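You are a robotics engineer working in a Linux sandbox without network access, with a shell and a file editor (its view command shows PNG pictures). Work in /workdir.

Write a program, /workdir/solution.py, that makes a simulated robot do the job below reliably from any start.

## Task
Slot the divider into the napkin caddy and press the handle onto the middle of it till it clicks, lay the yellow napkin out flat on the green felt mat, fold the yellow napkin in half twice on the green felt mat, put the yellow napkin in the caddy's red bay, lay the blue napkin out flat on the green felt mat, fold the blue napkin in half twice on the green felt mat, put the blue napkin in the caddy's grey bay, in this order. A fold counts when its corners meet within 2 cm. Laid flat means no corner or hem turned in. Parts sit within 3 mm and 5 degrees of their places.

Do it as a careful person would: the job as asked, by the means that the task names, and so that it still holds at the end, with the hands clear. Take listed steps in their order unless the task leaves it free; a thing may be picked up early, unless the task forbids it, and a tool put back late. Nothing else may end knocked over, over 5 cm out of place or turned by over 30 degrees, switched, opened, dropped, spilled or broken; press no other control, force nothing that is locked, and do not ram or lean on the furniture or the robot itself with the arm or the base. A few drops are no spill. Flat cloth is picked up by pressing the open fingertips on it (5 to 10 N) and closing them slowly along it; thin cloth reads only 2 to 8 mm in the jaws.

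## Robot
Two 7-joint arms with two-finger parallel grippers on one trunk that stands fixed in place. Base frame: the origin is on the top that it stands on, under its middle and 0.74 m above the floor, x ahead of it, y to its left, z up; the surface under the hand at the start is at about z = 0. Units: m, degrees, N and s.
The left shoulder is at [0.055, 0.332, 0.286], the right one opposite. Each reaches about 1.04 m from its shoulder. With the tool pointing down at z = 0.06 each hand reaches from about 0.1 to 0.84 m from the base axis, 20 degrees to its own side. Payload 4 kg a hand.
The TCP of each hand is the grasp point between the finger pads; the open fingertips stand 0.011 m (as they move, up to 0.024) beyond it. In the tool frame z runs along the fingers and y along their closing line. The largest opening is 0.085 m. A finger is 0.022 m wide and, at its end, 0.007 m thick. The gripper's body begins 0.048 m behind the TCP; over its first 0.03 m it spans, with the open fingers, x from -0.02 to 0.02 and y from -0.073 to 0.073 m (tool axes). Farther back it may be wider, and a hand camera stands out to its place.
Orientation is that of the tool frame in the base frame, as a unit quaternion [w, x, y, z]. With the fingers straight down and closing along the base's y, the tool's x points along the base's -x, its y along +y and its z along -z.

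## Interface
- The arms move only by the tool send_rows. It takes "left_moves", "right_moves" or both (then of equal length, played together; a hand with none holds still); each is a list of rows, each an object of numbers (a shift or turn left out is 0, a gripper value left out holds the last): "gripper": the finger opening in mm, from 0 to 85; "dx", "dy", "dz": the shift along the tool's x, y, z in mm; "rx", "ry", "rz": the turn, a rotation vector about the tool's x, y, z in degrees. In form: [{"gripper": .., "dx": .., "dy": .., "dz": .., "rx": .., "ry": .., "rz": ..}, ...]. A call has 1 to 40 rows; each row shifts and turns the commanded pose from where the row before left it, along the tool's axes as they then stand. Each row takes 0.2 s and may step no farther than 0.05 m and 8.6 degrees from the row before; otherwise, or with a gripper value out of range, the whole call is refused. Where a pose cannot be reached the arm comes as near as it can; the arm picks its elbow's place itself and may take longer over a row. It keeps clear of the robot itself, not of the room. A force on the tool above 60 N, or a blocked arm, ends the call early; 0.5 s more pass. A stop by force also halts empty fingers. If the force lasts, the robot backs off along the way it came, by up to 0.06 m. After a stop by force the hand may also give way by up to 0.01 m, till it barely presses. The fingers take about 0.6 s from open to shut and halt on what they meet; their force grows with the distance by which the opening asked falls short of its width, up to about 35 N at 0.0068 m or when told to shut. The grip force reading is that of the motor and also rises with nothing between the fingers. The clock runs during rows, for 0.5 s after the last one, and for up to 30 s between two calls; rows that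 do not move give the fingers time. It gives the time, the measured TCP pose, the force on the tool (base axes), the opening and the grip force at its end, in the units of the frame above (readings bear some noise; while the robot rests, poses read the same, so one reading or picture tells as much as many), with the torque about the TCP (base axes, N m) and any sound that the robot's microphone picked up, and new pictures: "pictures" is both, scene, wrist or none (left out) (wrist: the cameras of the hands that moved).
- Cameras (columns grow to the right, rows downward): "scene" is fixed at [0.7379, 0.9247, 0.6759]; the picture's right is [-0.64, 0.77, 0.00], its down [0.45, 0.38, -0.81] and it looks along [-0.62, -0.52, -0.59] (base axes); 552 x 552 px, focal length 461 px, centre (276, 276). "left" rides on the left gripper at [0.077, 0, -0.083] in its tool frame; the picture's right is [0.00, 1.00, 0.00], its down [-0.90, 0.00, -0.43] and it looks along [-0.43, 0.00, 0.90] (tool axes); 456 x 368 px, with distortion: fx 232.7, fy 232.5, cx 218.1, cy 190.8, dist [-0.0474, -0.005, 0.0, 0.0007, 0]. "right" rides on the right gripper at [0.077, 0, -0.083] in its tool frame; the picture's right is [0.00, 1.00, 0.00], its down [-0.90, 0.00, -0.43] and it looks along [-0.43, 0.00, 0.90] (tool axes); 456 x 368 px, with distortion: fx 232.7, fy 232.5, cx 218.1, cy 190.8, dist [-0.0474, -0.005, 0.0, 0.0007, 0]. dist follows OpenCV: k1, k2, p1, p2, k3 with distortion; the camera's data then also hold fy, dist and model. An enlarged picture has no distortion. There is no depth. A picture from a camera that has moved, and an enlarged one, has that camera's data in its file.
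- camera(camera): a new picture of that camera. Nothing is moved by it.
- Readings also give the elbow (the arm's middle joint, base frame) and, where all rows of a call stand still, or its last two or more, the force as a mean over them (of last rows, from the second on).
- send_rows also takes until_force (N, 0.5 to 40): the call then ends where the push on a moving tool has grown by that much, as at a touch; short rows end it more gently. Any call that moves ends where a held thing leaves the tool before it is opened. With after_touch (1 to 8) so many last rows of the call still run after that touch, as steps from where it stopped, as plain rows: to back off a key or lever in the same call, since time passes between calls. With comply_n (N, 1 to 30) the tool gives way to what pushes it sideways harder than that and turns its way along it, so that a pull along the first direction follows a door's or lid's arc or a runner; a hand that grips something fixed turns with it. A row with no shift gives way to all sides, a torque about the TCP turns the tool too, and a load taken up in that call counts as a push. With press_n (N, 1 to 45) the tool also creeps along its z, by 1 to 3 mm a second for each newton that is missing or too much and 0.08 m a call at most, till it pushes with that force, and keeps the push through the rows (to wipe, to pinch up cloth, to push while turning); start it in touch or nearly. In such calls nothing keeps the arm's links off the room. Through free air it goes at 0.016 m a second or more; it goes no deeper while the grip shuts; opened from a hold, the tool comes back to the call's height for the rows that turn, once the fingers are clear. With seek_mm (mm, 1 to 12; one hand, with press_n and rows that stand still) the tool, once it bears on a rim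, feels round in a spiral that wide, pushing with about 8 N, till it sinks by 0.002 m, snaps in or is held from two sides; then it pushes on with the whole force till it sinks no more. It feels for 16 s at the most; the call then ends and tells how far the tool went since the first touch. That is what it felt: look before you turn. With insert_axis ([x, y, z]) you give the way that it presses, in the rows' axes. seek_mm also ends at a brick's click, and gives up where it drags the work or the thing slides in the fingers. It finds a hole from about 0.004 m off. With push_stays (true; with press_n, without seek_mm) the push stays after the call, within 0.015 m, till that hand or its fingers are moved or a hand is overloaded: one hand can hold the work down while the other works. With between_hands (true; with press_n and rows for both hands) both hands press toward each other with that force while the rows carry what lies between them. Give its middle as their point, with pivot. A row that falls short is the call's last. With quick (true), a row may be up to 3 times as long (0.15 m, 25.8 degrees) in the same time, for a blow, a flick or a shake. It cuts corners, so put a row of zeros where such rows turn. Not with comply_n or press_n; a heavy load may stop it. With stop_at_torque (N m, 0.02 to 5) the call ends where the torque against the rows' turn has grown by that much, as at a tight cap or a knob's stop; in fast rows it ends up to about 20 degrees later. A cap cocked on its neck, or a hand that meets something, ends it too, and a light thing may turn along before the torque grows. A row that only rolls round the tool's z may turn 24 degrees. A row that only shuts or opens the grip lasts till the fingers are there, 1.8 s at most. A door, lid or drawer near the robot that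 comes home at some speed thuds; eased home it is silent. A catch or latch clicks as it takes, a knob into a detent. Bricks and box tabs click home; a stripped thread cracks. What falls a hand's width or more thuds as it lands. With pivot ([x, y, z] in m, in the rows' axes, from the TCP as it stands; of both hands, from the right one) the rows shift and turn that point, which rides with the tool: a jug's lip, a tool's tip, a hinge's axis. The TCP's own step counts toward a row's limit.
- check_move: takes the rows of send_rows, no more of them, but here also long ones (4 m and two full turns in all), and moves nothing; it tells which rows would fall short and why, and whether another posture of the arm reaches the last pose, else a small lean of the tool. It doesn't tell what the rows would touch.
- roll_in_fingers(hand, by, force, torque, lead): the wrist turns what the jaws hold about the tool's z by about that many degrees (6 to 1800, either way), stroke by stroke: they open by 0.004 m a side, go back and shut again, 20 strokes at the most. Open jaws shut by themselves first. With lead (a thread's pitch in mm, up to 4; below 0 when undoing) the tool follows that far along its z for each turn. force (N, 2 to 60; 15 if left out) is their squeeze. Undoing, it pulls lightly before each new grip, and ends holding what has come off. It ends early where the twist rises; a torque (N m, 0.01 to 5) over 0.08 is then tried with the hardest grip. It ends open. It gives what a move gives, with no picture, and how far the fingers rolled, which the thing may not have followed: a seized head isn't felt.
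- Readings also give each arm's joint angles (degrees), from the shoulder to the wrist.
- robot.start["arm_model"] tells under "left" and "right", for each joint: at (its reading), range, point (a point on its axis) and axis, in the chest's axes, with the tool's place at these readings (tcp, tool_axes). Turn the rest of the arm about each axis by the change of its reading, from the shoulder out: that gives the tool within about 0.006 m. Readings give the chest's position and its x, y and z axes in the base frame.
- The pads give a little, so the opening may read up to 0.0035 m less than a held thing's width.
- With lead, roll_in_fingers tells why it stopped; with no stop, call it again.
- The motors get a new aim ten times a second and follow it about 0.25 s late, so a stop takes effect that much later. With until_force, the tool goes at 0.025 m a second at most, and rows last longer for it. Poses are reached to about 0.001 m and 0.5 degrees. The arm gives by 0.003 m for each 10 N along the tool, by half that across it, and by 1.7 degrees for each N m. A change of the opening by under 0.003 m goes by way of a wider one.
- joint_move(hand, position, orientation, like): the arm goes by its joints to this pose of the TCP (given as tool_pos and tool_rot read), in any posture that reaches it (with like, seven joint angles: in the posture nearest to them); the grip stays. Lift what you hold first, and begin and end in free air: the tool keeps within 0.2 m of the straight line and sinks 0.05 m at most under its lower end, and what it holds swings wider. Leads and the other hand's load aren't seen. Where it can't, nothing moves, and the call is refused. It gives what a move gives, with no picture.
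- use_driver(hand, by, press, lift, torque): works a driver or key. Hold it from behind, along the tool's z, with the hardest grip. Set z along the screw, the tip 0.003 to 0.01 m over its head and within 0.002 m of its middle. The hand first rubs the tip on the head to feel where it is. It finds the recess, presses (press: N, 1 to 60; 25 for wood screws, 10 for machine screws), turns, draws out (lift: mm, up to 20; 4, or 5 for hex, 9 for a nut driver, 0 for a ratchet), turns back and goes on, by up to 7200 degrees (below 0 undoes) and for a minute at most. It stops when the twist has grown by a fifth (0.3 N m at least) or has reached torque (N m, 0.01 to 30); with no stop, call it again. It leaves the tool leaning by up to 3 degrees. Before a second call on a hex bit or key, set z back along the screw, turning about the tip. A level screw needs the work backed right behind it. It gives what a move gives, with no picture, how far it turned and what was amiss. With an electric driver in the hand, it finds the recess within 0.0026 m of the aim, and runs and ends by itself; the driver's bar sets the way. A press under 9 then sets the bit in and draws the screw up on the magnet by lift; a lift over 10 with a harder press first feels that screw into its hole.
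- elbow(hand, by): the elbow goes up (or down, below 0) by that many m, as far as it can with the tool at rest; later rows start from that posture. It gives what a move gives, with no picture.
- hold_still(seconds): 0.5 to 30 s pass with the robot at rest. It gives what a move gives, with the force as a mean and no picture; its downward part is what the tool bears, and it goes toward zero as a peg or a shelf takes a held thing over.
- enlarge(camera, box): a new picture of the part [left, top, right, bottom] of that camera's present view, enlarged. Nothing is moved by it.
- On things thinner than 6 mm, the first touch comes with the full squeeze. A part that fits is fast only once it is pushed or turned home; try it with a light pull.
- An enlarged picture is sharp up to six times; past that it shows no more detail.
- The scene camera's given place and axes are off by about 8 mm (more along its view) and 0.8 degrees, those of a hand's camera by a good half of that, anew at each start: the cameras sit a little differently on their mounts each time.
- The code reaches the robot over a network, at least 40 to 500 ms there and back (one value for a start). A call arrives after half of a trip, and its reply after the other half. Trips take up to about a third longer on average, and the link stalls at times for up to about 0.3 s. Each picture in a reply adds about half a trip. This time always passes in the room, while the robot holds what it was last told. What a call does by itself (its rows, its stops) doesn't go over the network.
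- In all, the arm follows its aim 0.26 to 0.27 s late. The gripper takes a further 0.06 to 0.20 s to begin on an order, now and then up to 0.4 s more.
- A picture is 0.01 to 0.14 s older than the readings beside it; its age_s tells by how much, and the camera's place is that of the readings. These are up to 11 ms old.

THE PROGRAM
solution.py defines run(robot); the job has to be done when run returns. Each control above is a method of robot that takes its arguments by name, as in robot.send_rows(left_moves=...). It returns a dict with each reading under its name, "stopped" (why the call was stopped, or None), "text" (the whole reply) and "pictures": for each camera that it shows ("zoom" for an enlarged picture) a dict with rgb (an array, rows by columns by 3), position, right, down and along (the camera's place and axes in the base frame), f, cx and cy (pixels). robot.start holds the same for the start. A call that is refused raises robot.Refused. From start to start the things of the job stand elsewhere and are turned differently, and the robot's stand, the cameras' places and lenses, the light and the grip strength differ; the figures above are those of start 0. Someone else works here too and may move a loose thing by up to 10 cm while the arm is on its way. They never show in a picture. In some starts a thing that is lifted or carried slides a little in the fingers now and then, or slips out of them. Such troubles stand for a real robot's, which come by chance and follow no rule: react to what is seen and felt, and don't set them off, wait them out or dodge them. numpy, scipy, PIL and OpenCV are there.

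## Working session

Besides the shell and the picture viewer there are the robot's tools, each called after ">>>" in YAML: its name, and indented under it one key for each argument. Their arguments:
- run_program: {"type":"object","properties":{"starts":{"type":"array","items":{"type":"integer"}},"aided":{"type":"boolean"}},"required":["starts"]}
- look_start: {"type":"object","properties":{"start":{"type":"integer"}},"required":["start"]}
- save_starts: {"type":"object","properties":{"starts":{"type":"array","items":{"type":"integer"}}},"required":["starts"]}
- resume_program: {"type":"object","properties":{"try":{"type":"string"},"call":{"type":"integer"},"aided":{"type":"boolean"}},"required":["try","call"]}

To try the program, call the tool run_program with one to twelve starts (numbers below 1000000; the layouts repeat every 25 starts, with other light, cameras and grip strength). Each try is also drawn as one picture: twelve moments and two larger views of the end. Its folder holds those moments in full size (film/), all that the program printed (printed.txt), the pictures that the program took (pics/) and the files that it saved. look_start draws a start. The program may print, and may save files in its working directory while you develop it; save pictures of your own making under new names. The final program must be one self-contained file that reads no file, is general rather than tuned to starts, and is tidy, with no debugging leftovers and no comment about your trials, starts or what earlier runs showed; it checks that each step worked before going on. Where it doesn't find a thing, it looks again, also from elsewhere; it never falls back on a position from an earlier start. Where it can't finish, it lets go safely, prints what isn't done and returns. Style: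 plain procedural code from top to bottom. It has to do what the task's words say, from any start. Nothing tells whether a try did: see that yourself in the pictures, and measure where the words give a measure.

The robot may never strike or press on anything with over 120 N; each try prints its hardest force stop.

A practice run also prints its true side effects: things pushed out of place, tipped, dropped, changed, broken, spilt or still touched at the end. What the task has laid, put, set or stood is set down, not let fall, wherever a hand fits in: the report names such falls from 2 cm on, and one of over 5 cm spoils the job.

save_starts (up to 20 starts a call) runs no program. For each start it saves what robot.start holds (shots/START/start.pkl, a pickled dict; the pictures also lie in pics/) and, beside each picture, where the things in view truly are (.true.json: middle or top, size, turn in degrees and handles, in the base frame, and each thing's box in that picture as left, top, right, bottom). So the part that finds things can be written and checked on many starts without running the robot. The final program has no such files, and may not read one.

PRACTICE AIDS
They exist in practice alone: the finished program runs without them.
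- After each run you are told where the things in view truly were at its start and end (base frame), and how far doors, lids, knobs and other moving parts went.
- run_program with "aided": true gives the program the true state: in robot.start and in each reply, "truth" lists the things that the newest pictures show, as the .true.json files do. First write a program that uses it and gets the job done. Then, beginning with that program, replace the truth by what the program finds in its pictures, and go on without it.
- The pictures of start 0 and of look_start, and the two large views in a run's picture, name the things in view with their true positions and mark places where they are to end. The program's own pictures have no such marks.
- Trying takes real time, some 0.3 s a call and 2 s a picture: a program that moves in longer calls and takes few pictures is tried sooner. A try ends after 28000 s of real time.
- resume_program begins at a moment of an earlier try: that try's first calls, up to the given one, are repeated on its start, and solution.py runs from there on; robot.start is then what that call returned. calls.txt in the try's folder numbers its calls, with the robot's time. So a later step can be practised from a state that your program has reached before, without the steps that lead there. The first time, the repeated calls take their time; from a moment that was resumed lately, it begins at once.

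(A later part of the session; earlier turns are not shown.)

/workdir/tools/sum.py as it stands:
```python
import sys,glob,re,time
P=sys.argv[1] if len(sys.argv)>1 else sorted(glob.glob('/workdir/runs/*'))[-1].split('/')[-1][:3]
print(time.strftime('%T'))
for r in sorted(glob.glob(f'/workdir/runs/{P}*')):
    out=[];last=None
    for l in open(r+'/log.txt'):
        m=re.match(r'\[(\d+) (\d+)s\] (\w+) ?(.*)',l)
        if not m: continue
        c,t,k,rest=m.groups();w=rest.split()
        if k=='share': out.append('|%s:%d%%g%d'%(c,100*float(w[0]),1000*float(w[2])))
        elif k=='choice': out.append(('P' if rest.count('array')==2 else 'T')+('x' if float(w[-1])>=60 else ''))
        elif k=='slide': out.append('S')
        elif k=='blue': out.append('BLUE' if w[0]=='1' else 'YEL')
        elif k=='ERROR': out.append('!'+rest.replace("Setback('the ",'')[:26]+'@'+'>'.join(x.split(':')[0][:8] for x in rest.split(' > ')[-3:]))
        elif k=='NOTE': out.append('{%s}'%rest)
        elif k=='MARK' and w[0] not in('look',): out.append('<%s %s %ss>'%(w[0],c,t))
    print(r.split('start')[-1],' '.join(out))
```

>>> run_program:
  starts: [500,502,503,506,507,509,510,512,514,517,520,523]
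  aided: true

```text
start 500: the program ran to its end; ended at 1158 s after 413 calls; force stops 0; side effects: none; picture: runs/067_start500/film.png
truly, at the start (base frame, m): napkin caddy middle [0.174, 0.669, 0.02], turned -87.0 degrees; caddy divider middle [0.259, 0.673, 0.044], turned -87.0 degrees; caddy handle middle [0.084, 0.664, 0.017], turned -77.0 degrees; yellow napkin middle [0.369, 0.111, 0.013], its own corners [[0.335, 0.021, 0.001], [0.419, 0.082, 0.001], [0.322, 0.215, 0.004], [0.301, 0.093, 0.001]], 34% lying open; green felt mat top [0.25, 0.375, 0.003], turned 90.0 degrees; caddy's red bay top [0.084, 0.664, 0.006], turned -87.0 degrees; blue napkin middle [0.113, 0.09, 0.017], its own corners [[0.11, 0.062, 0.001], [0.029, 0.131, 0.016], [0.061, 0.197, 0.007], [0.239, 0.081, 0.001]], 37% lying open; caddy's grey bay top [0.265, 0.674, 0.006], turned -87.0 degrees; teal sock middle [0.27, -0.11, 0.004], its own corners (two of the hem, then the upper outer ends) [[0.413, -0.142, 0.005], [0.276, -0.044, 0.005], [0.119, -0.122, 0.006], [0.147, -0.172, 0.007]], the middle of its top edge [0.299, -0.114, 0.001], 100% lying open; teal sock middle [0.27, -0.215, 0.004], its own corners (two of the hem, then the upper outer ends) [[0.413, -0.247, 0.005], [0.276, -0.149, 0.005], [0.119, -0.227, 0.006], [0.147, -0.277, 0.007]], the middle of its top edge [0.299, -0.219, 0.001], 100% lying open
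truly, at the end (base frame, m): napkin caddy middle [0.174, 0.669, 0.02], turned -87.0 degrees; caddy divider middle [0.174, 0.669, 0.041], turned 93.0 degrees; caddy handle middle [0.174, 0.669, 0.077], turned -87.0 degrees; yellow napkin middle [0.348, 0.49, 0.015], its own corners [[0.317, 0.45, 0.017], [0.399, 0.419, 0.018], [0.364, 0.418, 0.023], [0.35, 0.446, 0.031]], 20% lying open; green felt mat top [0.25, 0.375, 0.003], turned 90.0 degrees; caddy's red bay top [0.084, 0.664, 0.006], turned -87.0 degrees; blue napkin middle [0.113, 0.09, 0.017], its own corners [[0.11, 0.062, 0.001], [0.029, 0.131, 0.017], [0.061, 0.197, 0.007], [0.239, 0.081, 0.001]], 37% lying open; caddy's grey bay top [0.265, 0.674, 0.006], turned -87.0 degrees; teal sock middle [0.27, -0.11, 0.004], its own corners (two of the hem, then the upper outer ends) [[0.413, -0.142, 0.005], [0.276, -0.044, 0.005], [0.119, -0.122, 0.006], [0.147, -0.172, 0.007]], the middle of its top edge [0.299, -0.114, 0.001], 100% lying open; teal sock middle [0.27, -0.215, 0.004], its own corners (two of the hem, then the upper outer ends) [[0.413, -0.247, 0.005], [0.276, -0.149, 0.005], [0.119, -0.227, 0.006], [0.147, -0.277, 0.007]], the middle of its top edge [0.299, -0.219, 0.001], 100% lying open
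Setback: the left hand has no cloth

start 502: the program ran to its end; ended at 1185 s after 412 calls; force stops 0; side effects: none; picture: runs/067_start502/film.png
truly, at the start (base frame, m): napkin caddy middle [0.242, 0.663, 0.02], turned 90.0 degrees; caddy divider middle [0.157, 0.663, 0.044], turned 90.0 degrees; caddy handle middle [0.332, 0.664, 0.017], turned 100.0 degrees; yellow napkin middle [0.361, 0.134, 0.015], its own corners [[0.42, 0.04, 0.001], [0.43, 0.131, 0.001], [0.247, 0.202, 0.006], [0.325, 0.079, 0.001]], 31% lying open; green felt mat top [0.25, 0.375, 0.003], turned 90.0 degrees; caddy's red bay top [0.333, 0.664, 0.006], turned 90.0 degrees; blue napkin middle [0.112, 0.113, 0.019], its own corners [[0.101, 0.076, 0.001], [0.017, 0.142, 0.028], [0.082, 0.211, 0.007], [0.158, 0.114, 0.003]], 32% lying open; caddy's grey bay top [0.152, 0.663, 0.006], turned 90.0 degrees; teal sock middle [0.27, -0.11, 0.004], its own corners (two of the hem, then the upper outer ends) [[0.413, -0.142, 0.005], [0.276, -0.044, 0.005], [0.119, -0.122, 0.006], [0.147, -0.172, 0.007]], the middle of its top edge [0.299, -0.114, 0.001], 100% lying open; teal sock middle [0.27, -0.215, 0.004], its own corners (two of the hem, then the upper outer ends) [[0.413, -0.247, 0.005], [0.276, -0.149, 0.005], [0.119, -0.227, 0.006], [0.147, -0.277, 0.007]], the middle of its top edge [0.299, -0.219, 0.001], 100% lying open
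truly, at the end (base frame, m): napkin caddy middle [0.242, 0.663, 0.02], turned 90.0 degrees; caddy divider middle [0.242, 0.663, 0.041], turned 90.0 degrees; caddy handle middle [0.242, 0.663, 0.077], turned -90.0 degrees; yellow napkin middle [0.313, 0.385, 0.014], its own corners [[0.431, 0.328, 0.012], [0.33, 0.386, 0.039], [0.298, 0.294, 0.004], [0.346, 0.511, 0.004]], 36% lying open; green felt mat top [0.25, 0.375, 0.003], turned 90.0 degrees; caddy's red bay top [0.333, 0.664, 0.006], turned 90.0 degrees; blue napkin middle [0.112, 0.113, 0.019], its own corners [[0.101, 0.076, 0.001], [0.017, 0.142, 0.028], [0.082, 0.211, 0.007], [0.158, 0.114, 0.003]], 32% lying open; caddy's grey bay top [0.152, 0.663, 0.006], turned 90.0 degrees; teal sock middle [0.27, -0.11, 0.004], its own corners (two of the hem, then the upper outer ends) [[0.413, -0.142, 0.005], [0.276, -0.044, 0.005], [0.119, -0.122, 0.006], [0.147, -0.172, 0.007]], the middle of its top edge [0.299, -0.114, 0.001], 100% lying open; teal sock middle [0.27, -0.215, 0.004], its own corners (two of the hem, then the upper outer ends) [[0.413, -0.247, 0.005], [0.276, -0.149, 0.005], [0.119, -0.227, 0.006], [0.147, -0.277, 0.007]], the middle of its top edge [0.299, -0.219, 0.001], 100% lying open

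start 503: the program ran to its end; ended at 188 s after 81 calls; force stops 0; side effects: none; picture: runs/067_start503/film.png
truly, at the start (base frame, m): napkin caddy middle [0.216, 0.725, 0.02], turned 90.0 degrees; caddy divider middle [0.131, 0.726, 0.044], turned 90.0 degrees; caddy handle middle [0.306, 0.725, 0.017], turned 100.0 degrees; yellow napkin middle [0.381, 0.18, 0.02], its own corners [[0.356, 0.071, 0.001], [0.432, 0.139, 0.002], [0.328, 0.29, 0.006], [0.326, 0.157, 0.001]], 28% lying open; green felt mat top [0.25, 0.425, 0.003], turned 90.0 degrees; caddy's red bay top [0.307, 0.725, 0.006], turned 90.0 degrees; blue napkin middle [0.108, 0.119, 0.017], its own corners [[0.115, 0.084, 0.01], [0.019, 0.133, 0.009], [0.034, 0.212, 0.003], [0.212, 0.145, 0.001]], 37% lying open; caddy's grey bay top [0.126, 0.726, 0.006], turned 90.0 degrees; teal sock middle [0.27, -0.06, 0.004], its own corners (two of the hem, then the upper outer ends) [[0.413, -0.092, 0.005], [0.276, 0.006, 0.005], [0.119, -0.072, 0.006], [0.147, -0.122, 0.007]], the middle of its top edge [0.299, -0.064, 0.001], 100% lying open; teal sock middle [0.27, -0.165, 0.004], its own corners (two of the hem, then the upper outer ends) [[0.413, -0.197, 0.005], [0.276, -0.099, 0.005], [0.119, -0.177, 0.006], [0.147, -0.227, 0.007]], the middle of its top edge [0.299, -0.169, 0.001], 100% lying open
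truly, at the end (base frame, m): napkin caddy middle [0.216, 0.725, 0.02], turned 90.0 degrees; caddy divider middle [0.348, 0.513, 0.038], turned 89.0 degrees; caddy handle middle [0.306, 0.725, 0.017], turned 100.0 degrees; yellow napkin middle [0.381, 0.18, 0.02], its own corners [[0.356, 0.071, 0.001], [0.432, 0.139, 0.002], [0.328, 0.29, 0.006], [0.326, 0.157, 0.001]], 28% lying open; green felt mat top [0.25, 0.425, 0.003], turned 90.0 degrees; caddy's red bay top [0.307, 0.725, 0.006], turned 90.0 degrees; blue napkin middle [0.108, 0.119, 0.017], its own corners [[0.115, 0.084, 0.01], [0.019, 0.133, 0.009], [0.034, 0.212, 0.003], [0.212, 0.145, 0.001]], 37% lying open; caddy's grey bay top [0.126, 0.726, 0.006], turned 90.0 degrees; teal sock middle [0.27, -0.06, 0.004], its own corners (two of the hem, then the upper outer ends) [[0.413, -0.092, 0.005], [0.276, 0.006, 0.005], [0.119, -0.072, 0.006], [0.147, -0.122, 0.007]], the middle of its top edge [0.299, -0.064, 0.001], 100% lying open; teal sock middle [0.27, -0.165, 0.004], its own corners (two of the hem, then the upper outer ends) [[0.413, -0.197, 0.005], [0.276, -0.099, 0.005], [0.119, -0.177, 0.006], [0.147, -0.227, 0.007]], the middle of its top edge [0.299, -0.169, 0.001], 100% lying open
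Setback: stopped in row 12 (left hand): the held thing left the tool; the commanded pose is now the measured one
Setback: the divider is not in sight
Setback: the divider is not in sight
Setback: the divider is not in sight
Setback: the divider is not in sight
Not done: slot in the divider; press on the handle; lay out, fold and stow the yellow napkin; lay out, fold and stow the blue napkin

start 506: the program ran to its end; ended at 1156 s after 421 calls; force stops 0; side effects: none; picture: runs/067_start506/film.png
truly, at the start (base frame, m): napkin caddy middle [0.235, 0.677, 0.02], turned 93.0 degrees; caddy divider middle [0.15, 0.673, 0.044], turned 93.0 degrees; caddy handle middle [0.325, 0.682, 0.017], turned 103.0 degrees; yellow napkin middle [0.372, 0.165, 0.02], its own corners [[0.413, 0.069, 0.001], [0.431, 0.152, 0.001], [0.286, 0.242, 0.005], [0.305, 0.11, 0.001]], 30% lying open; green felt mat top [0.25, 0.375, 0.003], turned 90.0 degrees; caddy's red bay top [0.326, 0.682, 0.006], turned 93.0 degrees; blue napkin middle [0.127, 0.087, 0.017], its own corners [[0.132, 0.047, 0.001], [0.028, 0.117, 0.006], [0.069, 0.206, 0.005], [0.238, 0.091, 0.001]], 39% lying open; caddy's grey bay top [0.144, 0.673, 0.006], turned 93.0 degrees; teal sock middle [0.27, -0.11, 0.004], its own corners (two of the hem, then the upper outer ends) [[0.413, -0.142, 0.005], [0.276, -0.044, 0.005], [0.119, -0.122, 0.006], [0.147, -0.172, 0.007]], the middle of its top edge [0.299, -0.114, 0.001], 100% lying open; teal sock middle [0.27, -0.215, 0.004], its own corners (two of the hem, then the upper outer ends) [[0.413, -0.247, 0.005], [0.276, -0.149, 0.005], [0.119, -0.227, 0.006], [0.147, -0.277, 0.007]], the middle of its top edge [0.299, -0.219, 0.001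], 100% lying open
truly, at the end (base frame, m): napkin caddy middle [0.235, 0.677, 0.02], turned 93.0 degrees; caddy divider middle [0.235, 0.677, 0.041], turned 93.0 degrees; caddy handle middle [0.235, 0.677, 0.077], turned -87.0 degrees; yellow napkin middle [0.437, 0.293, 0.002], its own corners [[0.373, 0.227, 0.009], [0.374, 0.234, 0.004], [0.38, 0.232, 0.01], [0.374, 0.226, 0.01]], 25% lying open; green felt mat top [0.25, 0.375, 0.003], turned 90.0 degrees; caddy's red bay top [0.326, 0.682, 0.006], turned 93.0 degrees; blue napkin middle [0.127, 0.087, 0.017], its own corners [[0.132, 0.047, 0.001], [0.028, 0.117, 0.006], [0.069, 0.206, 0.005], [0.238, 0.091, 0.001]], 39% lying open; caddy's grey bay top [0.144, 0.673, 0.006], turned 93.0 degrees; teal sock middle [0.27, -0.11, 0.004], its own corners (two of the hem, then the upper outer ends) [[0.413, -0.142, 0.005], [0.276, -0.044, 0.005], [0.119, -0.122, 0.006], [0.147, -0.172, 0.007]], the middle of its top edge [0.299, -0.114, 0.001], 100% lying open; teal sock middle [0.27, -0.215, 0.004], its own corners (two of the hem, then the upper outer ends) [[0.413, -0.247, 0.005], [0.276, -0.149, 0.005], [0.119, -0.227, 0.006], [0.147, -0.277, 0.007]], the middle of its top edge [0.299, -0.219, 0.001], 100% lying open
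Setback: the left hand has no cloth
Setback: the left hand has no cloth

start 507: the program ran to its end; ended at 1063 s after 436 calls; force stops 0; side effects: none; picture: runs/067_start507/film.png
truly, at the start (base frame, m): napkin caddy middle [0.258, 0.663, 0.02], turned 94.0 degrees; caddy divider middle [0.173, 0.658, 0.044], turned 94.0 degrees; caddy handle middle [0.348, 0.669, 0.017], turned 104.0 degrees; yellow napkin middle [0.366, 0.165, 0.017], its own corners [[0.359, 0.057, 0.001], [0.417, 0.141, 0.001], [0.299, 0.26, 0.006], [0.309, 0.14, 0.001]], 32% lying open; green felt mat top [0.25, 0.375, 0.003], turned 90.0 degrees; caddy's red bay top [0.349, 0.669, 0.006], turned 94.0 degrees; blue napkin middle [0.119, 0.102, 0.016], its own corners [[0.093, 0.046, 0.001], [0.04, 0.152, 0.012], [0.089, 0.209, 0.004], [0.217, 0.113, 0.001]], 36% lying open; caddy's grey bay top [0.168, 0.658, 0.006], turned 94.0 degrees; teal sock middle [0.27, -0.11, 0.004], its own corners (two of the hem, then the upper outer ends) [[0.413, -0.142, 0.005], [0.276, -0.044, 0.005], [0.119, -0.122, 0.006], [0.147, -0.172, 0.007]], the middle of its top edge [0.299, -0.114, 0.001], 100% lying open; teal sock middle [0.27, -0.215, 0.004], its own corners (two of the hem, then the upper outer ends) [[0.413, -0.247, 0.005], [0.276, -0.149, 0.005], [0.119, -0.227, 0.006], [0.147, -0.277, 0.007]], the middle of its top edge [0.299, -0.219, 0.001], 100% lying open
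truly, at the end (base frame, m): napkin caddy middle [0.257, 0.656, 0.02], turned 91.0 degrees; caddy divider middle [0.257, 0.656, 0.041], turned 91.0 degrees; caddy handle middle [0.257, 0.656, 0.077], turned 91.0 degrees; yellow napkin middle [0.267, 0.367, 0.004], its own corners [[0.13, 0.503, 0.004], [0.146, 0.246, 0.004], [0.396, 0.242, 0.019], [0.403, 0.497, 0.004]], 99% lying open; green felt mat top [0.25, 0.375, 0.003], turned 90.0 degrees; caddy's red bay top [0.348, 0.658, 0.006], turned 91.0 degrees; blue napkin middle [0.119, 0.102, 0.016], its own corners [[0.093, 0.046, 0.001], [0.04, 0.152, 0.012], [0.089, 0.209, 0.004], [0.217, 0.113, 0.001]], 36% lying open; caddy's grey bay top [0.166, 0.654, 0.006], turned 91.0 degrees; teal sock middle [0.27, -0.11, 0.004], its own corners (two of the hem, then the upper outer ends) [[0.413, -0.142, 0.005], [0.276, -0.044, 0.005], [0.119, -0.122, 0.006], [0.147, -0.172, 0.007]], the middle of its top edge [0.299, -0.114, 0.001], 100% lying open; teal sock middle [0.27, -0.215, 0.004], its own corners (two of the hem, then the upper outer ends) [[0.413, -0.247, 0.005], [0.276, -0.149, 0.005], [0.119, -0.227, 0.006], [0.147, -0.277, 0.007]], the middle of its top edge [0.299, -0.219, 0.001], 100% lying open
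Setback: the left hand has no cloth
Setback: the left hand has no cloth
Setback: the left hand has no cloth

start 509: the program ran to its end; ended at 1073 s after 432 calls; force stops 0; side effects: none; picture: runs/067_start509/film.png
truly, at the start (base frame, m): napkin caddy middle [0.144, 0.731, 0.02], turned 91.0 degrees; caddy divider middle [0.059, 0.729, 0.044], turned 91.0 degrees; caddy handle middle [0.234, 0.733, 0.017], turned 101.0 degrees; yellow napkin middle [0.332, 0.2, 0.017], its own corners [[0.347, 0.098, 0.001], [0.402, 0.176, 0.001], [0.246, 0.298, 0.006], [0.27, 0.15, 0.001]], 28% lying open; green felt mat top [0.2, 0.425, 0.003], turned 90.0 degrees; caddy's red bay top [0.235, 0.733, 0.006], turned 91.0 degrees; blue napkin middle [0.082, 0.12, 0.016], its own corners [[0.096, 0.099, 0.004], [-0.004, 0.131, 0.008], [0.003, 0.216, 0.001], [0.193, 0.161, 0.001]], 37% lying open; caddy's grey bay top [0.054, 0.729, 0.006], turned 91.0 degrees; teal sock middle [0.22, -0.06, 0.004], its own corners (two of the hem, then the upper outer ends) [[0.363, -0.092, 0.005], [0.226, 0.006, 0.005], [0.069, -0.072, 0.006], [0.097, -0.122, 0.007]], the middle of its top edge [0.249, -0.064, 0.001], 100% lying open; teal sock middle [0.22, -0.165, 0.004], its own corners (two of the hem, then the upper outer ends) [[0.363, -0.197, 0.005], [0.226, -0.099, 0.005], [0.069, -0.177, 0.006], [0.097, -0.227, 0.007]], the middle of its top edge [0.249, -0.169, 0.001], 100% lying open
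truly, at the end (base frame, m): napkin caddy middle [0.144, 0.731, 0.02], turned 91.0 degrees; caddy divider middle [0.144, 0.731, 0.041], turned 91.0 degrees; caddy handle middle [0.144, 0.731, 0.077], turned -89.0 degrees; yellow napkin middle [0.226, 0.383, 0.006], its own corners [[0.274, 0.207, 0.013], [0.358, 0.451, 0.004], [0.127, 0.555, 0.004], [0.274, 0.36, 0.009]], 62% lying open; green felt mat top [0.2, 0.425, 0.003], turned 90.0 degrees; caddy's red bay top [0.235, 0.733, 0.006], turned 91.0 degrees; blue napkin middle [0.082, 0.12, 0.016], its own corners [[0.096, 0.099, 0.004], [-0.004, 0.131, 0.008], [0.003, 0.216, 0.001], [0.193, 0.161, 0.001]], 37% lying open; caddy's grey bay top [0.054, 0.729, 0.006], turned 91.0 degrees; teal sock middle [0.22, -0.06, 0.004], its own corners (two of the hem, then the upper outer ends) [[0.363, -0.092, 0.005], [0.226, 0.006, 0.005], [0.069, -0.072, 0.006], [0.097, -0.122, 0.007]], the middle of its top edge [0.249, -0.064, 0.001], 100% lying open; teal sock middle [0.22, -0.165, 0.004], its own corners (two of the hem, then the upper outer ends) [[0.363, -0.197, 0.005], [0.226, -0.099, 0.005], [0.069, -0.177, 0.006], [0.097, -0.227, 0.007]], the middle of its top edge [0.249, -0.169, 0.001], 100% lying open
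Setback: the right hand has no cloth

start 510: the program ran to its end; ended at 1118 s after 424 calls; force stops 0; side effects: none; picture: runs/067_start510/film.png
truly, at the start (base frame, m): napkin caddy middle [0.098, 0.705, 0.02], turned 87.0 degrees; caddy divider middle [0.014, 0.709, 0.044], turned 87.0 degrees; caddy handle middle [0.188, 0.7, 0.017], turned 97.0 degrees; yellow napkin middle [0.37, 0.168, 0.017], its own corners [[0.353, 0.068, 0.001], [0.415, 0.13, 0.001], [0.318, 0.276, 0.007], [0.304, 0.157, 0.001]], 30% lying open; green felt mat top [0.2, 0.425, 0.003], turned 90.0 degrees; caddy's red bay top [0.189, 0.7, 0.006], turned 87.0 degrees; blue napkin middle [0.054, 0.138, 0.017], its own corners [[0.043, 0.101, 0.004], [-0.028, 0.18, 0.005], [0.016, 0.257, 0.004], [0.159, 0.144, 0.001]], 35% lying open; caddy's grey bay top [0.008, 0.71, 0.006], turned 87.0 degrees; teal sock middle [0.22, -0.06, 0.004], its own corners (two of the hem, then the upper outer ends) [[0.363, -0.092, 0.005], [0.226, 0.006, 0.005], [0.069, -0.072, 0.006], [0.097, -0.122, 0.007]], the middle of its top edge [0.249, -0.064, 0.001], 100% lying open; teal sock middle [0.22, -0.165, 0.004], its own corners (two of the hem, then the upper outer ends) [[0.363, -0.197, 0.005], [0.226, -0.099, 0.005], [0.069, -0.177, 0.006], [0.097, -0.227, 0.007]], the middle of its top edge [0.249, -0.169, 0.001], 100% lying open
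truly, at the end (base frame, m): napkin caddy middle [0.098, 0.705, 0.02], turned 87.0 degrees; caddy divider middle [0.099, 0.704, 0.041], turned 87.0 degrees; caddy handle middle [0.099, 0.704, 0.077], turned 87.0 degrees; yellow napkin middle [0.396, 0.343, 0.0], its own corners [[0.34, 0.285, 0.018], [0.336, 0.279, 0.004], [0.338, 0.278, 0.004], [0.351, 0.298, 0.005]], 24% lying open; green felt mat top [0.2, 0.425, 0.003], turned 90.0 degrees; caddy's red bay top [0.189, 0.7, 0.006], turned 87.0 degrees; blue napkin middle [0.054, 0.138, 0.017], its own corners [[0.043, 0.101, 0.004], [-0.028, 0.18, 0.005], [0.016, 0.257, 0.004], [0.159, 0.144, 0.001]], 35% lying open; teal sock middle [0.22, -0.06, 0.004], its own corners (two of the hem, then the upper outer ends) [[0.363, -0.092, 0.005], [0.226, 0.006, 0.005], [0.069, -0.072, 0.006], [0.097, -0.122, 0.007]], the middle of its top edge [0.249, -0.064, 0.001], 100% lying open; teal sock middle [0.22, -0.165, 0.004], its own corners (two of the hem, then the upper outer ends) [[0.363, -0.197, 0.005], [0.226, -0.099, 0.005], [0.069, -0.177, 0.006], [0.097, -0.227, 0.007]], the middle of its top edge [0.249, -0.169, 0.001], 100% lying open
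Setback: the right hand has no cloth
Setback: the left hand has no cloth
Setback: the left hand has no cloth
Setback: the left hand has no cloth

start 512: the program ran to its end; ended at 1063 s after 385 calls; force stops 0; side effects: none; picture: runs/067_start512/film.png
truly, at the start (base frame, m): napkin caddy middle [0.124, 0.73, 0.02], turned -82.0 degrees; caddy divider middle [0.208, 0.742, 0.044], turned -82.0 degrees; caddy handle middle [0.034, 0.718, 0.017], turned -72.0 degrees; yellow napkin middle [0.323, 0.159, 0.018], its own corners [[0.341, 0.05, 0.006], [0.364, 0.141, 0.001], [0.237, 0.251, 0.004], [0.269, 0.116, 0.001]], 27% lying open; caddy's red bay top [0.034, 0.718, 0.006], turned -82.0 degrees; blue napkin middle [0.039, 0.126, 0.015], its own corners [[0.047, 0.109, 0.004], [-0.054, 0.132, 0.023], [-0.053, 0.214, 0.001], [0.138, 0.17, 0.001]], 37% lying open; caddy's grey bay top [0.213, 0.743, 0.006], turned -82.0 degrees; teal sock middle [0.22, -0.06, 0.004], its own corners (two of the hem, then the upper outer ends) [[0.363, -0.092, 0.005], [0.226, 0.006, 0.005], [0.069, -0.072, 0.006], [0.097, -0.122, 0.007]], the middle of its top edge [0.249, -0.064, 0.001], 100% lying open; teal sock middle [0.22, -0.165, 0.004], its own corners (two of the hem, then the upper outer ends) [[0.363, -0.197, 0.005], [0.226, -0.099, 0.005], [0.069, -0.177, 0.006], [0.097, -0.227, 0.007]], the middle of its top edge [0.249, -0.169, 0.001], 100% lying open
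truly, at the end (base frame, m): napkin caddy middle [0.125, 0.718, 0.02], turned -83.0 degrees; caddy divider middle [0.125, 0.717, 0.041], turned -83.0 degrees; caddy handle middle [0.125, 0.717, 0.077], turned -83.0 degrees; yellow napkin middle [0.298, 0.38, 0.005], its own corners [[0.194, 0.519, 0.004], [0.158, 0.249, 0.004], [0.428, 0.243, 0.001], [0.428, 0.499, 0.0]], 93% lying open; green felt mat top [0.2, 0.425, 0.003], turned 90.0 degrees; caddy's red bay top [0.035, 0.707, 0.006], turned -83.0 degrees; blue napkin middle [0.039, 0.126, 0.015], its own corners [[0.047, 0.109, 0.004], [-0.054, 0.132, 0.023], [-0.053, 0.214, 0.001], [0.138, 0.17, 0.001]], 37% lying open; caddy's grey bay top [0.215, 0.729, 0.006], turned -83.0 degrees; teal sock middle [0.22, -0.06, 0.004], its own corners (two of the hem, then the upper outer ends) [[0.363, -0.092, 0.005], [0.226, 0.006, 0.005], [0.069, -0.072, 0.006], [0.097, -0.122, 0.007]], the middle of its top edge [0.249, -0.064, 0.001], 100% lying open; teal sock middle [0.22, -0.165, 0.004], its own corners (two of the hem, then the upper outer ends) [[0.363, -0.197, 0.005], [0.226, -0.099, 0.005], [0.069, -0.177, 0.006], [0.097, -0.227, 0.007]], the middle of its top edge [0.249, -0.169, 0.001], 100% lying open
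Setback: the right hand has no cloth

start 514: the program ran to its end; ended at 1142 s after 471 calls; force stops 0; side effects: none; picture: runs/067_start514/film.png
truly, at the start (base frame, m): napkin caddy middle [0.24, 0.678, 0.02], turned 88.0 degrees; caddy divider middle [0.155, 0.682, 0.044], turned 88.0 degrees; caddy handle middle [0.33, 0.674, 0.017], turned 98.0 degrees; yellow napkin middle [0.382, 0.142, 0.016], its own corners [[0.432, 0.046, 0.001], [0.454, 0.121, 0.001], [0.273, 0.188, 0.015], [0.352, 0.093, 0.001]], 33% lying open; green felt mat top [0.25, 0.375, 0.003], turned 90.0 degrees; caddy's red bay top [0.33, 0.674, 0.006], turned 88.0 degrees; blue napkin middle [0.139, 0.054, 0.017], its own corners [[0.152, 0.021, 0.001], [0.065, 0.094, 0.012], [0.071, 0.16, 0.001], [0.255, 0.074, 0.001]], 38% lying open; caddy's grey bay top [0.149, 0.682, 0.006], turned 88.0 degrees; teal sock middle [0.27, -0.11, 0.004], its own corners (two of the hem, then the upper outer ends) [[0.413, -0.142, 0.005], [0.276, -0.044, 0.005], [0.119, -0.122, 0.006], [0.147, -0.172, 0.007]], the middle of its top edge [0.299, -0.114, 0.001], 100% lying open; teal sock middle [0.27, -0.215, 0.004], its own corners (two of the hem, then the upper outer ends) [[0.413, -0.247, 0.005], [0.276, -0.149, 0.005], [0.119, -0.227, 0.006], [0.147, -0.277, 0.007]], the middle of its top edge [0.299, -0.219, 0.001], 100% lying open
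truly, at the end (base frame, m): napkin caddy middle [0.24, 0.678, 0.02], turned 88.0 degrees; caddy divider middle [0.24, 0.678, 0.041], turned 88.0 degrees; caddy handle middle [0.24, 0.678, 0.077], turned -93.0 degrees; yellow napkin middle [0.26, 0.368, 0.007], its own corners [[0.221, 0.549, 0.008], [0.378, 0.347, 0.004], [0.269, 0.185, 0.001], [0.351, 0.44, 0.004]], 53% lying open; green felt mat top [0.25, 0.375, 0.003], turned 90.0 degrees; caddy's red bay top [0.33, 0.674, 0.006], turned 88.0 degrees; blue napkin middle [0.14, 0.054, 0.017], its own corners [[0.152, 0.021, 0.001], [0.065, 0.094, 0.012], [0.071, 0.16, 0.001], [0.255, 0.075, 0.001]], 38% lying open; caddy's grey bay top [0.149, 0.682, 0.006], turned 88.0 degrees; teal sock middle [0.27, -0.11, 0.004], its own corners (two of the hem, then the upper outer ends) [[0.413, -0.142, 0.005], [0.276, -0.044, 0.005], [0.119, -0.122, 0.006], [0.147, -0.172, 0.007]], the middle of its top edge [0.299, -0.114, 0.001], 100% lying open; teal sock middle [0.27, -0.215, 0.004], its own corners (two of the hem, then the upper outer ends) [[0.413, -0.247, 0.005], [0.276, -0.149, 0.005], [0.119, -0.227, 0.006], [0.147, -0.277, 0.007]], the middle of its top edge [0.299, -0.219, 0.001], 100% lying open
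Setback: stopped in row 19 (left hand): the held thing left the tool; the commanded pose is now the measured one
Setback: the right hand did not get hold of the divider
Setback: stopped in row 23 (left hand): the held thing left the tool; the commanded pose is now the measured one

start 517: the program ran to its end; ended at 280 s after 106 calls; force stops 0; side effects: none; picture: runs/067_start517/film.png
truly, at the start (base frame, m): napkin caddy middle [0.259, 0.669, 0.02], turned 92.0 degrees; caddy divider middle [0.174, 0.666, 0.044], turned 92.0 degrees; caddy handle middle [0.349, 0.672, 0.017], turned 102.0 degrees; yellow napkin middle [0.403, 0.111, 0.018], its own corners [[0.413, 0.015, 0.001], [0.472, 0.099, 0.001], [0.304, 0.193, 0.005], [0.344, 0.067, 0.004]], 27% lying open; green felt mat top [0.25, 0.375, 0.003], turned 90.0 degrees; caddy's red bay top [0.35, 0.672, 0.006], turned 92.0 degrees; blue napkin middle [0.121, 0.068, 0.016], its own corners [[0.118, 0.039, 0.001], [0.037, 0.103, 0.014], [0.082, 0.188, 0.001], [0.235, 0.071, 0.001]], 37% lying open; caddy's grey bay top [0.169, 0.666, 0.006], turned 92.0 degrees; teal sock middle [0.27, -0.11, 0.004], its own corners (two of the hem, then the upper outer ends) [[0.413, -0.142, 0.005], [0.276, -0.044, 0.005], [0.119, -0.122, 0.006], [0.147, -0.172, 0.007]], the middle of its top edge [0.299, -0.114, 0.001], 100% lying open; teal sock middle [0.27, -0.215, 0.004], its own corners (two of the hem, then the upper outer ends) [[0.413, -0.247, 0.005], [0.276, -0.149, 0.005], [0.119, -0.227, 0.006], [0.147, -0.277, 0.007]], the middle of its top edge [0.299, -0.219, 0.001], 100% lying open
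truly, at the end (base frame, m): napkin caddy middle [0.385, 0.404, 0.023], turned 95.0 degrees; caddy divider middle [0.381, 0.405, 0.055], turned 93.0 degrees; caddy handle middle [0.475, 0.412, 0.02], turned 105.0 degrees; yellow napkin middle [0.403, 0.111, 0.018], its own corners [[0.413, 0.015, 0.001], [0.472, 0.099, 0.001], [0.304, 0.193, 0.005], [0.344, 0.067, 0.004]], 27% lying open; green felt mat top [0.25, 0.375, 0.003], turned 90.0 degrees; caddy's red bay top [0.476, 0.412, 0.009], turned 95.0 degrees; blue napkin middle [0.121, 0.068, 0.016], its own corners [[0.118, 0.039, 0.001], [0.037, 0.103, 0.014], [0.082, 0.188, 0.001], [0.235, 0.071, 0.001]], 37% lying open; caddy's grey bay top [0.295, 0.396, 0.009], turned 95.0 degrees; teal sock middle [0.27, -0.11, 0.004], its own corners (two of the hem, then the upper outer ends) [[0.413, -0.142, 0.005], [0.276, -0.044, 0.005], [0.119, -0.122, 0.006], [0.147, -0.172, 0.007]], the middle of its top edge [0.299, -0.114, 0.001], 100% lying open; teal sock middle [0.27, -0.215, 0.004], its own corners (two of the hem, then the upper outer ends) [[0.413, -0.247, 0.005], [0.276, -0.149, 0.005], [0.119, -0.227, 0.006], [0.147, -0.277, 0.007]], the middle of its top edge [0.299, -0.219, 0.001], 100% lying open
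Setback: the left hand fell short of its aim
Setback: the divider is not in sight
Setback: the divider is not in sight
Setback: the divider is not in sight
Setback: the divider is not in sight
Not done: slot in the divider; press on the handle; lay out, fold and stow the yellow napkin; lay out, fold and stow the blue napkin

start 520: the program ran to its end; ended at 1059 s after 397 calls; force stops 0; side effects: none; picture: runs/067_start520/film.png
truly, at the start (base frame, m): napkin caddy middle [0.25, 0.679, 0.02], turned 93.0 degrees; caddy divider middle [0.165, 0.675, 0.044], turned 93.0 degrees; caddy handle middle [0.34, 0.683, 0.017], turned 103.0 degrees; yellow napkin middle [0.385, 0.081, 0.018], its own corners [[0.376, -0.02, 0.001], [0.412, 0.059, 0.002], [0.328, 0.189, 0.006], [0.335, 0.058, 0.001]], 28% lying open; green felt mat top [0.25, 0.375, 0.003], turned 90.0 degrees; caddy's red bay top [0.341, 0.683, 0.006], turned 93.0 degrees; blue napkin middle [0.122, 0.086, 0.015], its own corners [[0.109, 0.03, 0.001], [0.031, 0.125, 0.001], [0.068, 0.18, 0.003], [0.192, 0.112, 0.001]], 38% lying open; caddy's grey bay top [0.16, 0.675, 0.006], turned 93.0 degrees; teal sock middle [0.27, -0.11, 0.004], its own corners (two of the hem, then the upper outer ends) [[0.413, -0.142, 0.005], [0.276, -0.044, 0.005], [0.119, -0.122, 0.006], [0.147, -0.172, 0.007]], the middle of its top edge [0.299, -0.114, 0.001], 100% lying open; teal sock middle [0.27, -0.215, 0.004], its own corners (two of the hem, then the upper outer ends) [[0.413, -0.247, 0.005], [0.276, -0.149, 0.005], [0.119, -0.227, 0.006], [0.147, -0.277, 0.007]], the middle of its top edge [0.299, -0.219, 0.001], 100% lying open
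truly, at the end (base frame, m): napkin caddy middle [0.25, 0.679, 0.02], turned 93.0 degrees; caddy divider middle [0.25, 0.679, 0.041], turned 93.0 degrees; caddy handle middle [0.25, 0.679, 0.077], turned -88.0 degrees; yellow napkin middle [0.337, 0.372, 0.004], its own corners [[0.472, 0.514, 0.002], [0.476, 0.238, 0.007], [0.205, 0.234, 0.008], [0.214, 0.491, 0.014]], 99% lying open; green felt mat top [0.25, 0.375, 0.003], turned 90.0 degrees; caddy's red bay top [0.341, 0.683, 0.006], turned 93.0 degrees; blue napkin middle [0.122, 0.086, 0.015], its own corners [[0.109, 0.03, 0.001], [0.031, 0.125, 0.001], [0.068, 0.18, 0.003], [0.192, 0.112, 0.001]], 38% lying open; caddy's grey bay top [0.16, 0.675, 0.006], turned 93.0 degrees; teal sock middle [0.27, -0.11, 0.004], its own corners (two of the hem, then the upper outer ends) [[0.413, -0.142, 0.005], [0.276, -0.044, 0.005], [0.119, -0.122, 0.006], [0.147, -0.172, 0.007]], the middle of its top edge [0.299, -0.114, 0.001], 100% lying open; teal sock middle [0.27, -0.215, 0.004], its own corners (two of the hem, then the upper outer ends) [[0.413, -0.247, 0.005], [0.276, -0.149, 0.005], [0.119, -0.227, 0.006], [0.147, -0.277, 0.007]], the middle of its top edge [0.299, -0.219, 0.001], 100% lying open

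start 523: the program ran to its end; ended at 1132 s after 474 calls; force stops 0; side effects: none; picture: runs/067_start523/film.png
truly, at the start (base frame, m): napkin caddy middle [0.179, 0.733, 0.02], turned 89.0 degrees; caddy divider middle [0.094, 0.735, 0.044], turned 89.0 degrees; caddy handle middle [0.269, 0.732, 0.017], turned 99.0 degrees; yellow napkin middle [0.332, 0.228, 0.018], its own corners [[0.328, 0.128, 0.002], [0.365, 0.202, 0.001], [0.273, 0.337, 0.007], [0.279, 0.2, 0.001]], 31% lying open; green felt mat top [0.2, 0.425, 0.003], turned 90.0 degrees; caddy's red bay top [0.27, 0.732, 0.006], turned 89.0 degrees; blue napkin middle [0.065, 0.148, 0.016], its own corners [[0.068, 0.134, 0.001], [-0.012, 0.195, 0.02], [0.013, 0.252, 0.003], [0.176, 0.157, 0.001]], 36% lying open; caddy's grey bay top [0.089, 0.735, 0.006], turned 89.0 degrees; teal sock middle [0.22, -0.06, 0.004], its own corners (two of the hem, then the upper outer ends) [[0.363, -0.092, 0.005], [0.226, 0.006, 0.005], [0.069, -0.072, 0.006], [0.097, -0.122, 0.007]], the middle of its top edge [0.249, -0.064, 0.001], 100% lying open; teal sock middle [0.22, -0.165, 0.004], its own corners (two of the hem, then the upper outer ends) [[0.363, -0.197, 0.005], [0.226, -0.099, 0.005], [0.069, -0.177, 0.006], [0.097, -0.227, 0.007]], the middle of its top edge [0.249, -0.169, 0.001], 100% lying open
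truly, at the end (base frame, m): napkin caddy middle [0.179, 0.734, 0.02], turned 89.0 degrees; caddy divider middle [0.179, 0.734, 0.041], turned 89.0 degrees; caddy handle middle [0.179, 0.734, 0.077], turned -91.0 degrees; yellow napkin middle [0.313, 0.413, 0.012], its own corners [[0.289, 0.459, 0.013], [0.357, 0.293, 0.004], [0.283, 0.339, 0.004], [0.285, 0.565, 0.011]], 41% lying open; green felt mat top [0.2, 0.425, 0.003], turned 90.0 degrees; caddy's red bay top [0.27, 0.732, 0.006], turned 89.0 degrees; blue napkin middle [0.065, 0.148, 0.016], its own corners [[0.068, 0.134, 0.001], [-0.012, 0.195, 0.02], [0.013, 0.252, 0.003], [0.176, 0.157, 0.001]], 36% lying open; caddy's grey bay top [0.089, 0.735, 0.006], turned 89.0 degrees; teal sock middle [0.22, -0.06, 0.004], its own corners (two of the hem, then the upper outer ends) [[0.363, -0.092, 0.005], [0.226, 0.006, 0.005], [0.069, -0.072, 0.006], [0.097, -0.122, 0.007]], the middle of its top edge [0.249, -0.064, 0.001], 100% lying open; teal sock middle [0.22, -0.165, 0.004], its own corners (two of the hem, then the upper outer ends) [[0.363, -0.197, 0.005], [0.226, -0.099, 0.005], [0.069, -0.177, 0.006], [0.097, -0.227, 0.007]], the middle of its top edge [0.249, -0.169, 0.001], 100% lying open
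Setback: the right hand has no cloth
```

```bash
cd /workdir && python3 tools/sum.py
```

```text
23:06:53
500 <step0 20 51s> <step1 57 145s> <step2 78 191s> |84:30%g180 T |96:24%g222 T |107:45%g118 P |120:44%g206 P |134:42%g209 P |148:40%g162 P |162:64%g137 P |175:86%g27 S |183:93%g19 S |191:95%g12 S |199:96%g8 S |207:98%g6 {F1@219 2 9} {rect 1 277 129 g8} {share 35} {W 0.004} {F2@231 16} {rect 2 138 137 g6} S !left hand has no cloth') a@stow>lift_fro>check_ho {BAY 27} {F2@252 27} {rect 2 139 100 g6} {rect 1 139 100 g6} |252:18%g229 T |263:36%g176 T |274:40%g146 P |288:47%g193 P |301:64%g123 Px P |314:70%g95 Px P |327:95%g16 S |335:97%g10 S |343:99%g5 {F1@355 3 10} {rect 1 278 132 g3} {share 50} {W 0.0027} {F2@366 70} {rect 2 146 136 g14} S {H 65 0.0016} <hang 380 1066s> {BAY 51} {rect 2 123 147 g39} {F2@401 88} {rect 2 105 146 g31} {rect 1 105 146 g31} |401:19%g239 T !TimeoutError() fold_and_st@attempt>advance>dev_look
502 <step0 21 55s> <step1 57 151s> <step2 79 200s> |84:28%g186 T |95:47%g186 P |109:62%g103 P |123:64%g84 P |136:44%g183 T |147:51%g146 P |160:63%g157 P |173:86%g27 S |181:97%g9 S |189:97%g7 S |197:99%g4 {F1@208 5 5} {rect 1 276 129 g2} {share 36} {W 0.0039} {F2@220 11} {rect 2 138 138 g2} S {H 95 0.0016} <hang 234 660s> {BAY 91} {rect 2 101 124 g32} {F2@253 80} {rect 2 144 109 g32} {rect 1 144 109 g32} |253:19%g238 T |264:30%g207 T |275:27%g210 T |286:40%g186 P |300:74%g67 S |308:74%g69 S |316:81%g58 S |324:84%g33 P |336:95%g16 S |344:98%g7 {F1@356 6 10} {rect 1 277 132 g4} {share 86} {W 0.0042} {F2@367 11} {rect 2 136 134 g3} S {H 133 0.0021} <hang 382 1092s> {BAY 140} {rect 2 127 142 g26} {F2@401 197} {rect 2 217 157 g45} {rect 1 217 157 g45} |401:43%g131 T !TimeoutError() fold_and_st@attempt>advance>dev_look
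503 <step0 21 49s> !Setback('stopped in row 12@hover>move>play !divider is not in sight') @find_div>find_par>search !divider is not in sight') @find_div>find_par>search !divider is not in sight') @find_div>find_par>search !divider is not in sight') @find_div>find_par>search
506 <step0 20 52s> <step1 57 150s> <step2 79 198s> |84:28%g197 T |95:35%g137 P |108:54%g152 P |121:91%g17 S |129:98%g6 {F1@141 21 31} {rect 1 286 135 g11} {share 71} {W 0.0022} {F2@152 210} {rect 2 200 133 g41} {rect 1 200 133 g41} |152:33%g187 T |163:48%g144 T |174:35%g157 P |187:47%g176 P |201:89%g19 S |209:98%g5 {F1@220 6 8} {rect 1 277 133 g4} {share 67} {W 0.0037} {F2@231 13} {rect 2 137 140 g7} S !left hand has no cloth') a@stow>lift_fro>check_ho {BAY 17} {F2@253 17} {rect 2 138 95 g6} {rect 1 138 95 g6} |253:17%g230 T |264:27%g203 T |275:39%g174 P |288:48%g157 P |301:86%g34 S |310:93%g23 S |318:92%g22 S |328:86%g33 S |336:96%g13 {lift} |348:81%g75 P |360:94%g14 S |368:96%g14 S |376:98%g7 {F1@388 8 9} {rect 1 278 133 g4} {share 34} {W 0.004} {F2@400 13} {rect 2 137 137 g3} S !left hand has no cloth') a@stow>lift_fro>check_ho {BAY 10} {F2@421 10} !TimeoutError() fold_and_st@attempt>advance>dev_look
507 <step0 21 47s> <step1 58 145s> <step2 83 183s> |88:29%g190 T |99:37%g142 P |112:50%g179 P |125:69%g80 P |138:94%g13 S |146:96%g13 S |154:99%g5 {F1@166 12 19} {rect 1 281 135 g9} {share 70} {W 0.0038} {F2@177 35} {rect 2 145 134 g12} S !left hand has no cloth') a@stow>lift_fro>check_ho {BAY 27} {F2@199 27} {rect 2 139 125 g10} S !left hand has no cloth') a@stow>lift_fro>check_ho {BAY 26} {F2@219 26} {rect 2 139 118 g10} {rect 1 139 118 g10} |219:21%g215 T !left hand has no cloth') o@trail>pinch>check_ho |228:22%g214 T |239:23%g202 T |250:37%g167 T |261:28%g202 T |275:29%g166 T |286:31%g224 P |299:58%g167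 P |313:90%g27 S |321:97%g20 S |329:94%g20 S |337:98%g15 S |345:98%g15 {lift} |357:86%g58 P |371:89%g24 S |379:98%g15 S |387:96%g16 S |395:98%g14 S |403:99%g15 {lift} |415:85%g55 P |428:86%g29 S !TimeoutError() fold_and_st@attempt>advance>dev_look
509 <step0 20 44s> <step1 56 128s> <step2 78 167s> |83:25%g190 P |96:31%g169 T |108:43%g192 P |121:52%g178 Px T |133:36%g144 P |147:57%g164 P |161:88%g20 S |170:96%g9 S |179:96%g8 S |187:97%g7 {F1@199 16 26} {rect 1 285 131 g12} {share 67} {W 0.002} {F2@210 138} {rect 2 152 129 g13} {rect 1 152 129 g13} |210:26%g199 T |221:33%g204 P |234:53%g164 P |247:58%g170 P |261:88%g32 S |269:97%g17 S |278:91%g46 S |286:98%g12 S |294:91%g51 Px P |307:94%g14 S |316:98%g6 S |324:99%g6 {F1@336 8 9} {rect 1 281 128 g2} {share 82} {W 0.0032} {F2@347 92} {rect 2 123 138 g8} {rect 1 123 138 g8} |347:22%g208 T |358:29%g206 T |369:55%g134 P !right hand has no cloth') @spread_b>pinch>check_ho |381:54%g136 P |394:52%g151 P |407:50%g171 T |418:49%g128 P !TimeoutError() fold_and_st@attempt>advance>dev_look
510 <step0 20 48s> <step1 56 137s> <step2 78 182s> |83:27%g190 T |94:34%g219 P |107:47%g183 T |118:56%g121 P !right hand has no cloth') @<lambda>>spread_b>check_ho |132:23%g220 T |145:26%g202 T |156:34%g197 T |169:39%g176 P |182:72%g124 P |195:89%g23 S |203:96%g7 {F1@215 15 21} {rect 1 283 135 g5} {share 61} {W 0.0019} {F2@226 126} {rect 2 145 137 g15} S {H 117 0.0022} <hang 241 656s> {BAY 123} {rect 2 129 142 g35} {F2@260 258} {rect 2 254 122 g41} {rect 1 254 122 g41} |260:38%g154 Px T |271:52%g156 P |284:85%g44 S |292:90%g43 S |300:91%g39 S |308:88%g35 S |316:91%g25 {lift} |328:87%g32 P |341:94%g22 S |349:98%g7 {F1@361 15 21} {rect 1 278 130 g6} {share 74} {W 0.0035} {F2@372 29} {rect 2 137 137 g9} S !left hand has no cloth') a@stow>lift_fro>check_ho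 {BAY 25} {F2@394 25} {rect 2 140 128 g8} S !left hand has no cloth') a@stow>lift_fro>check_ho {BAY 26} {F2@415 26} {rect 2 140 120 g12} {rect 1 140 120 g12} |415:22%g213 T !left hand has no cloth') o@trail>pinch>check_ho !TimeoutError() fold_and_st@attempt>advance>dev_look
512 <step0 20 52s> <step1 72 208s> <step2 97 258s> |103:24%g213 T |114:32%g207 P |126:69%g97 P |139:87%g25 S |148:97%g6 {F1@160 10 11} {rect 1 277 126 g2} {share 36} {W 0.0039} {F2@172 12} {rect 2 136 137 g4} S {H 88 0.0019} <hang 187 502s> {BAY 68} {rect 2 138 133 g22} {F2@207 292} {rect 2 241 196 g64} {rect 1 241 196 g64} |207:56%g125 P |220:42%g172 T |232:52%g159 P |246:52%g186 P !right hand has no cloth') @spread_b>pinch>check_ho |257:50%g184 P |270:87%g41 S |279:97%g9 S |287:96%g9 S |296:95%g13 S |304:97%g7 {F1@316 10 14} {rect 1 278 128 g3} {share 65} {W 0.0028} {F2@327 28} {rect 2 134 136 g6} S {H 164 0.0021} <hang 342 932s> {BAY 158} {rect 2 134 147 g26} {F2@361 178} {rect 2 159 114 g48} {rect 1 159 114 g48} |361:22%g192 T |372:52%g114 Px P !TimeoutError() fold_and_st@attempt>advance>dev_look
514 <step0 20 45s> !Setback('stopped in row 19@turn_upr>travel>play !right hand did not get hol@slot_div>turn_upr>shut_on <step1 98 213s> <step2 120 253s> |126:30%g198 T |137:31%g213 P |150:38%g176 P |163:78%g50 S |171:82%g41 S |179:83%g37 S |187:82%g40 S |196:81%g48 Px P |209:78%g56 S |218:99%g8 {F1@229 7 9} {rect 1 278 131 g4} {share 77} {W 0.0022} {F2@240 40} {rect 2 155 134 g17} {rect 1 155 134 g17} |240:26%g198 T |251:23%g215 T |262:23%g213 T |273:26%g215 T |284:40%g171 P |297:36%g164 T !Setback('stopped in row 23@trail>move>play |309:57%g141 P |323:56%g155 P |336:86%g31 S |345:96%g15 S |353:95%g17 S |364:89%g26 S |372:97%g13 {lift} |384:94%g15 S |392:95%g9 S |400:98%g5 {F1@412 4 7} {rect 1 278 134 g4}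 {share 44} {W 0.0018} {F2@424 27} {rect 2 140 134 g6} S {H 56 0.0017} <hang 439 1057s> {BAY 84} {rect 2 115 135 g36} {F2@458 268} {rect 2 266 138 g49} {rect 1 266 138 g49} |458:45%g160 P !TimeoutError() fold_and_st@attempt>advance>dev_look
517 <step0 21 53s> !left hand fell short of it@measure_>move>play !divider is not in sight') @find_div>find_par>search !divider is not in sight') @find_div>find_par>search !divider is not in sight') @find_div>find_par>search !divider is not in sight') @find_div>find_par>search
520 <step0 20 48s> <step1 57 142s> <step2 79 186s> |84:25%g195 T |96:29%g199 P |110:35%g179 P |123:47%g133 P |136:61%g163 P |149:88%g32 S |157:97%g19 S |165:94%g20 S |173:97%g18 S |181:98%g17 {lift} |193:84%g62 P |207:92%g18 S |216:98%g6 {F1@227 8 13} {rect 1 277 128 g5} {share 76} {W 0.0035} {F2@238 23} {rect 2 138 137 g3} S {H 134 0.0014} <hang 252 646s> {BAY 129} {rect 2 138 124 g47} {F2@271 87} {rect 2 150 128 g37} {rect 1 150 128 g37} |271:23%g222 T |282:32%g193 T |294:39%g183 P |307:40%g178 T |318:39%g176 P |331:34%g202 P |344:47%g149 T |355:35%g196 P |368:63%g139 P |381:89%g23 S |389:97%g13 S !TimeoutError() fold_and_st@attempt>advance>dev_look
523 <step0 21 48s> <step1 56 131s> <step2 78 172s> |83:29%g188 T |94:39%g187 P |107:65%g113 P |121:87%g25 S |129:96%g13 S |137:97%g13 S |145:97%g7 S |153:98%g7 S |161:99%g7 {F1@173 5 8} {rect 1 279 134 g4} {share 74} {W 0.002} {F2@184 26} {rect 2 142 144 g13} S {H 87 0.0016} <hang 199 458s> {BAY 130} {rect 2 123 136 g46} {F2@218 89} {rect 2 152 111 g28} {rect 1 152 111 g28} |218:21%g216 T |229:26%g209 T |240:39%g152 P |254:59%g157 P !right hand has no cloth') @spread_b>pinch>check_ho |266:58%g157 P |279:81%g43 S |287:97%g9 S |296:97%g5 S |304:99%g4 {F1@316 8 12} {rect 1 282 128 g6} {share 67} {W 0.0019} {F2@327 36}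 {rect 2 148 132 g25} {rect 1 148 132 g25} |327:25%g210 T |338:22%g208 T |349:29%g182 T |360:42%g178 P |373:86%g36 S |381:96%g20 S |389:98%g9 S |397:98%g7 S |405:99%g4 {F1@417 4 4} {rect 1 279 134 g3} {share 63} {W 0.0035} {F2@428 9} {rect 2 140 140 g7} S {H 113 0.002} <hang 443 1051s> {BAY 100} {rect 2 132 150 g26} {F2@463 200} {rect 2 188 183 g43} {rect 1 188 183 g43} |463:43%g122 T !TimeoutError() fold_and_st@attempt>advance>dev_look
```

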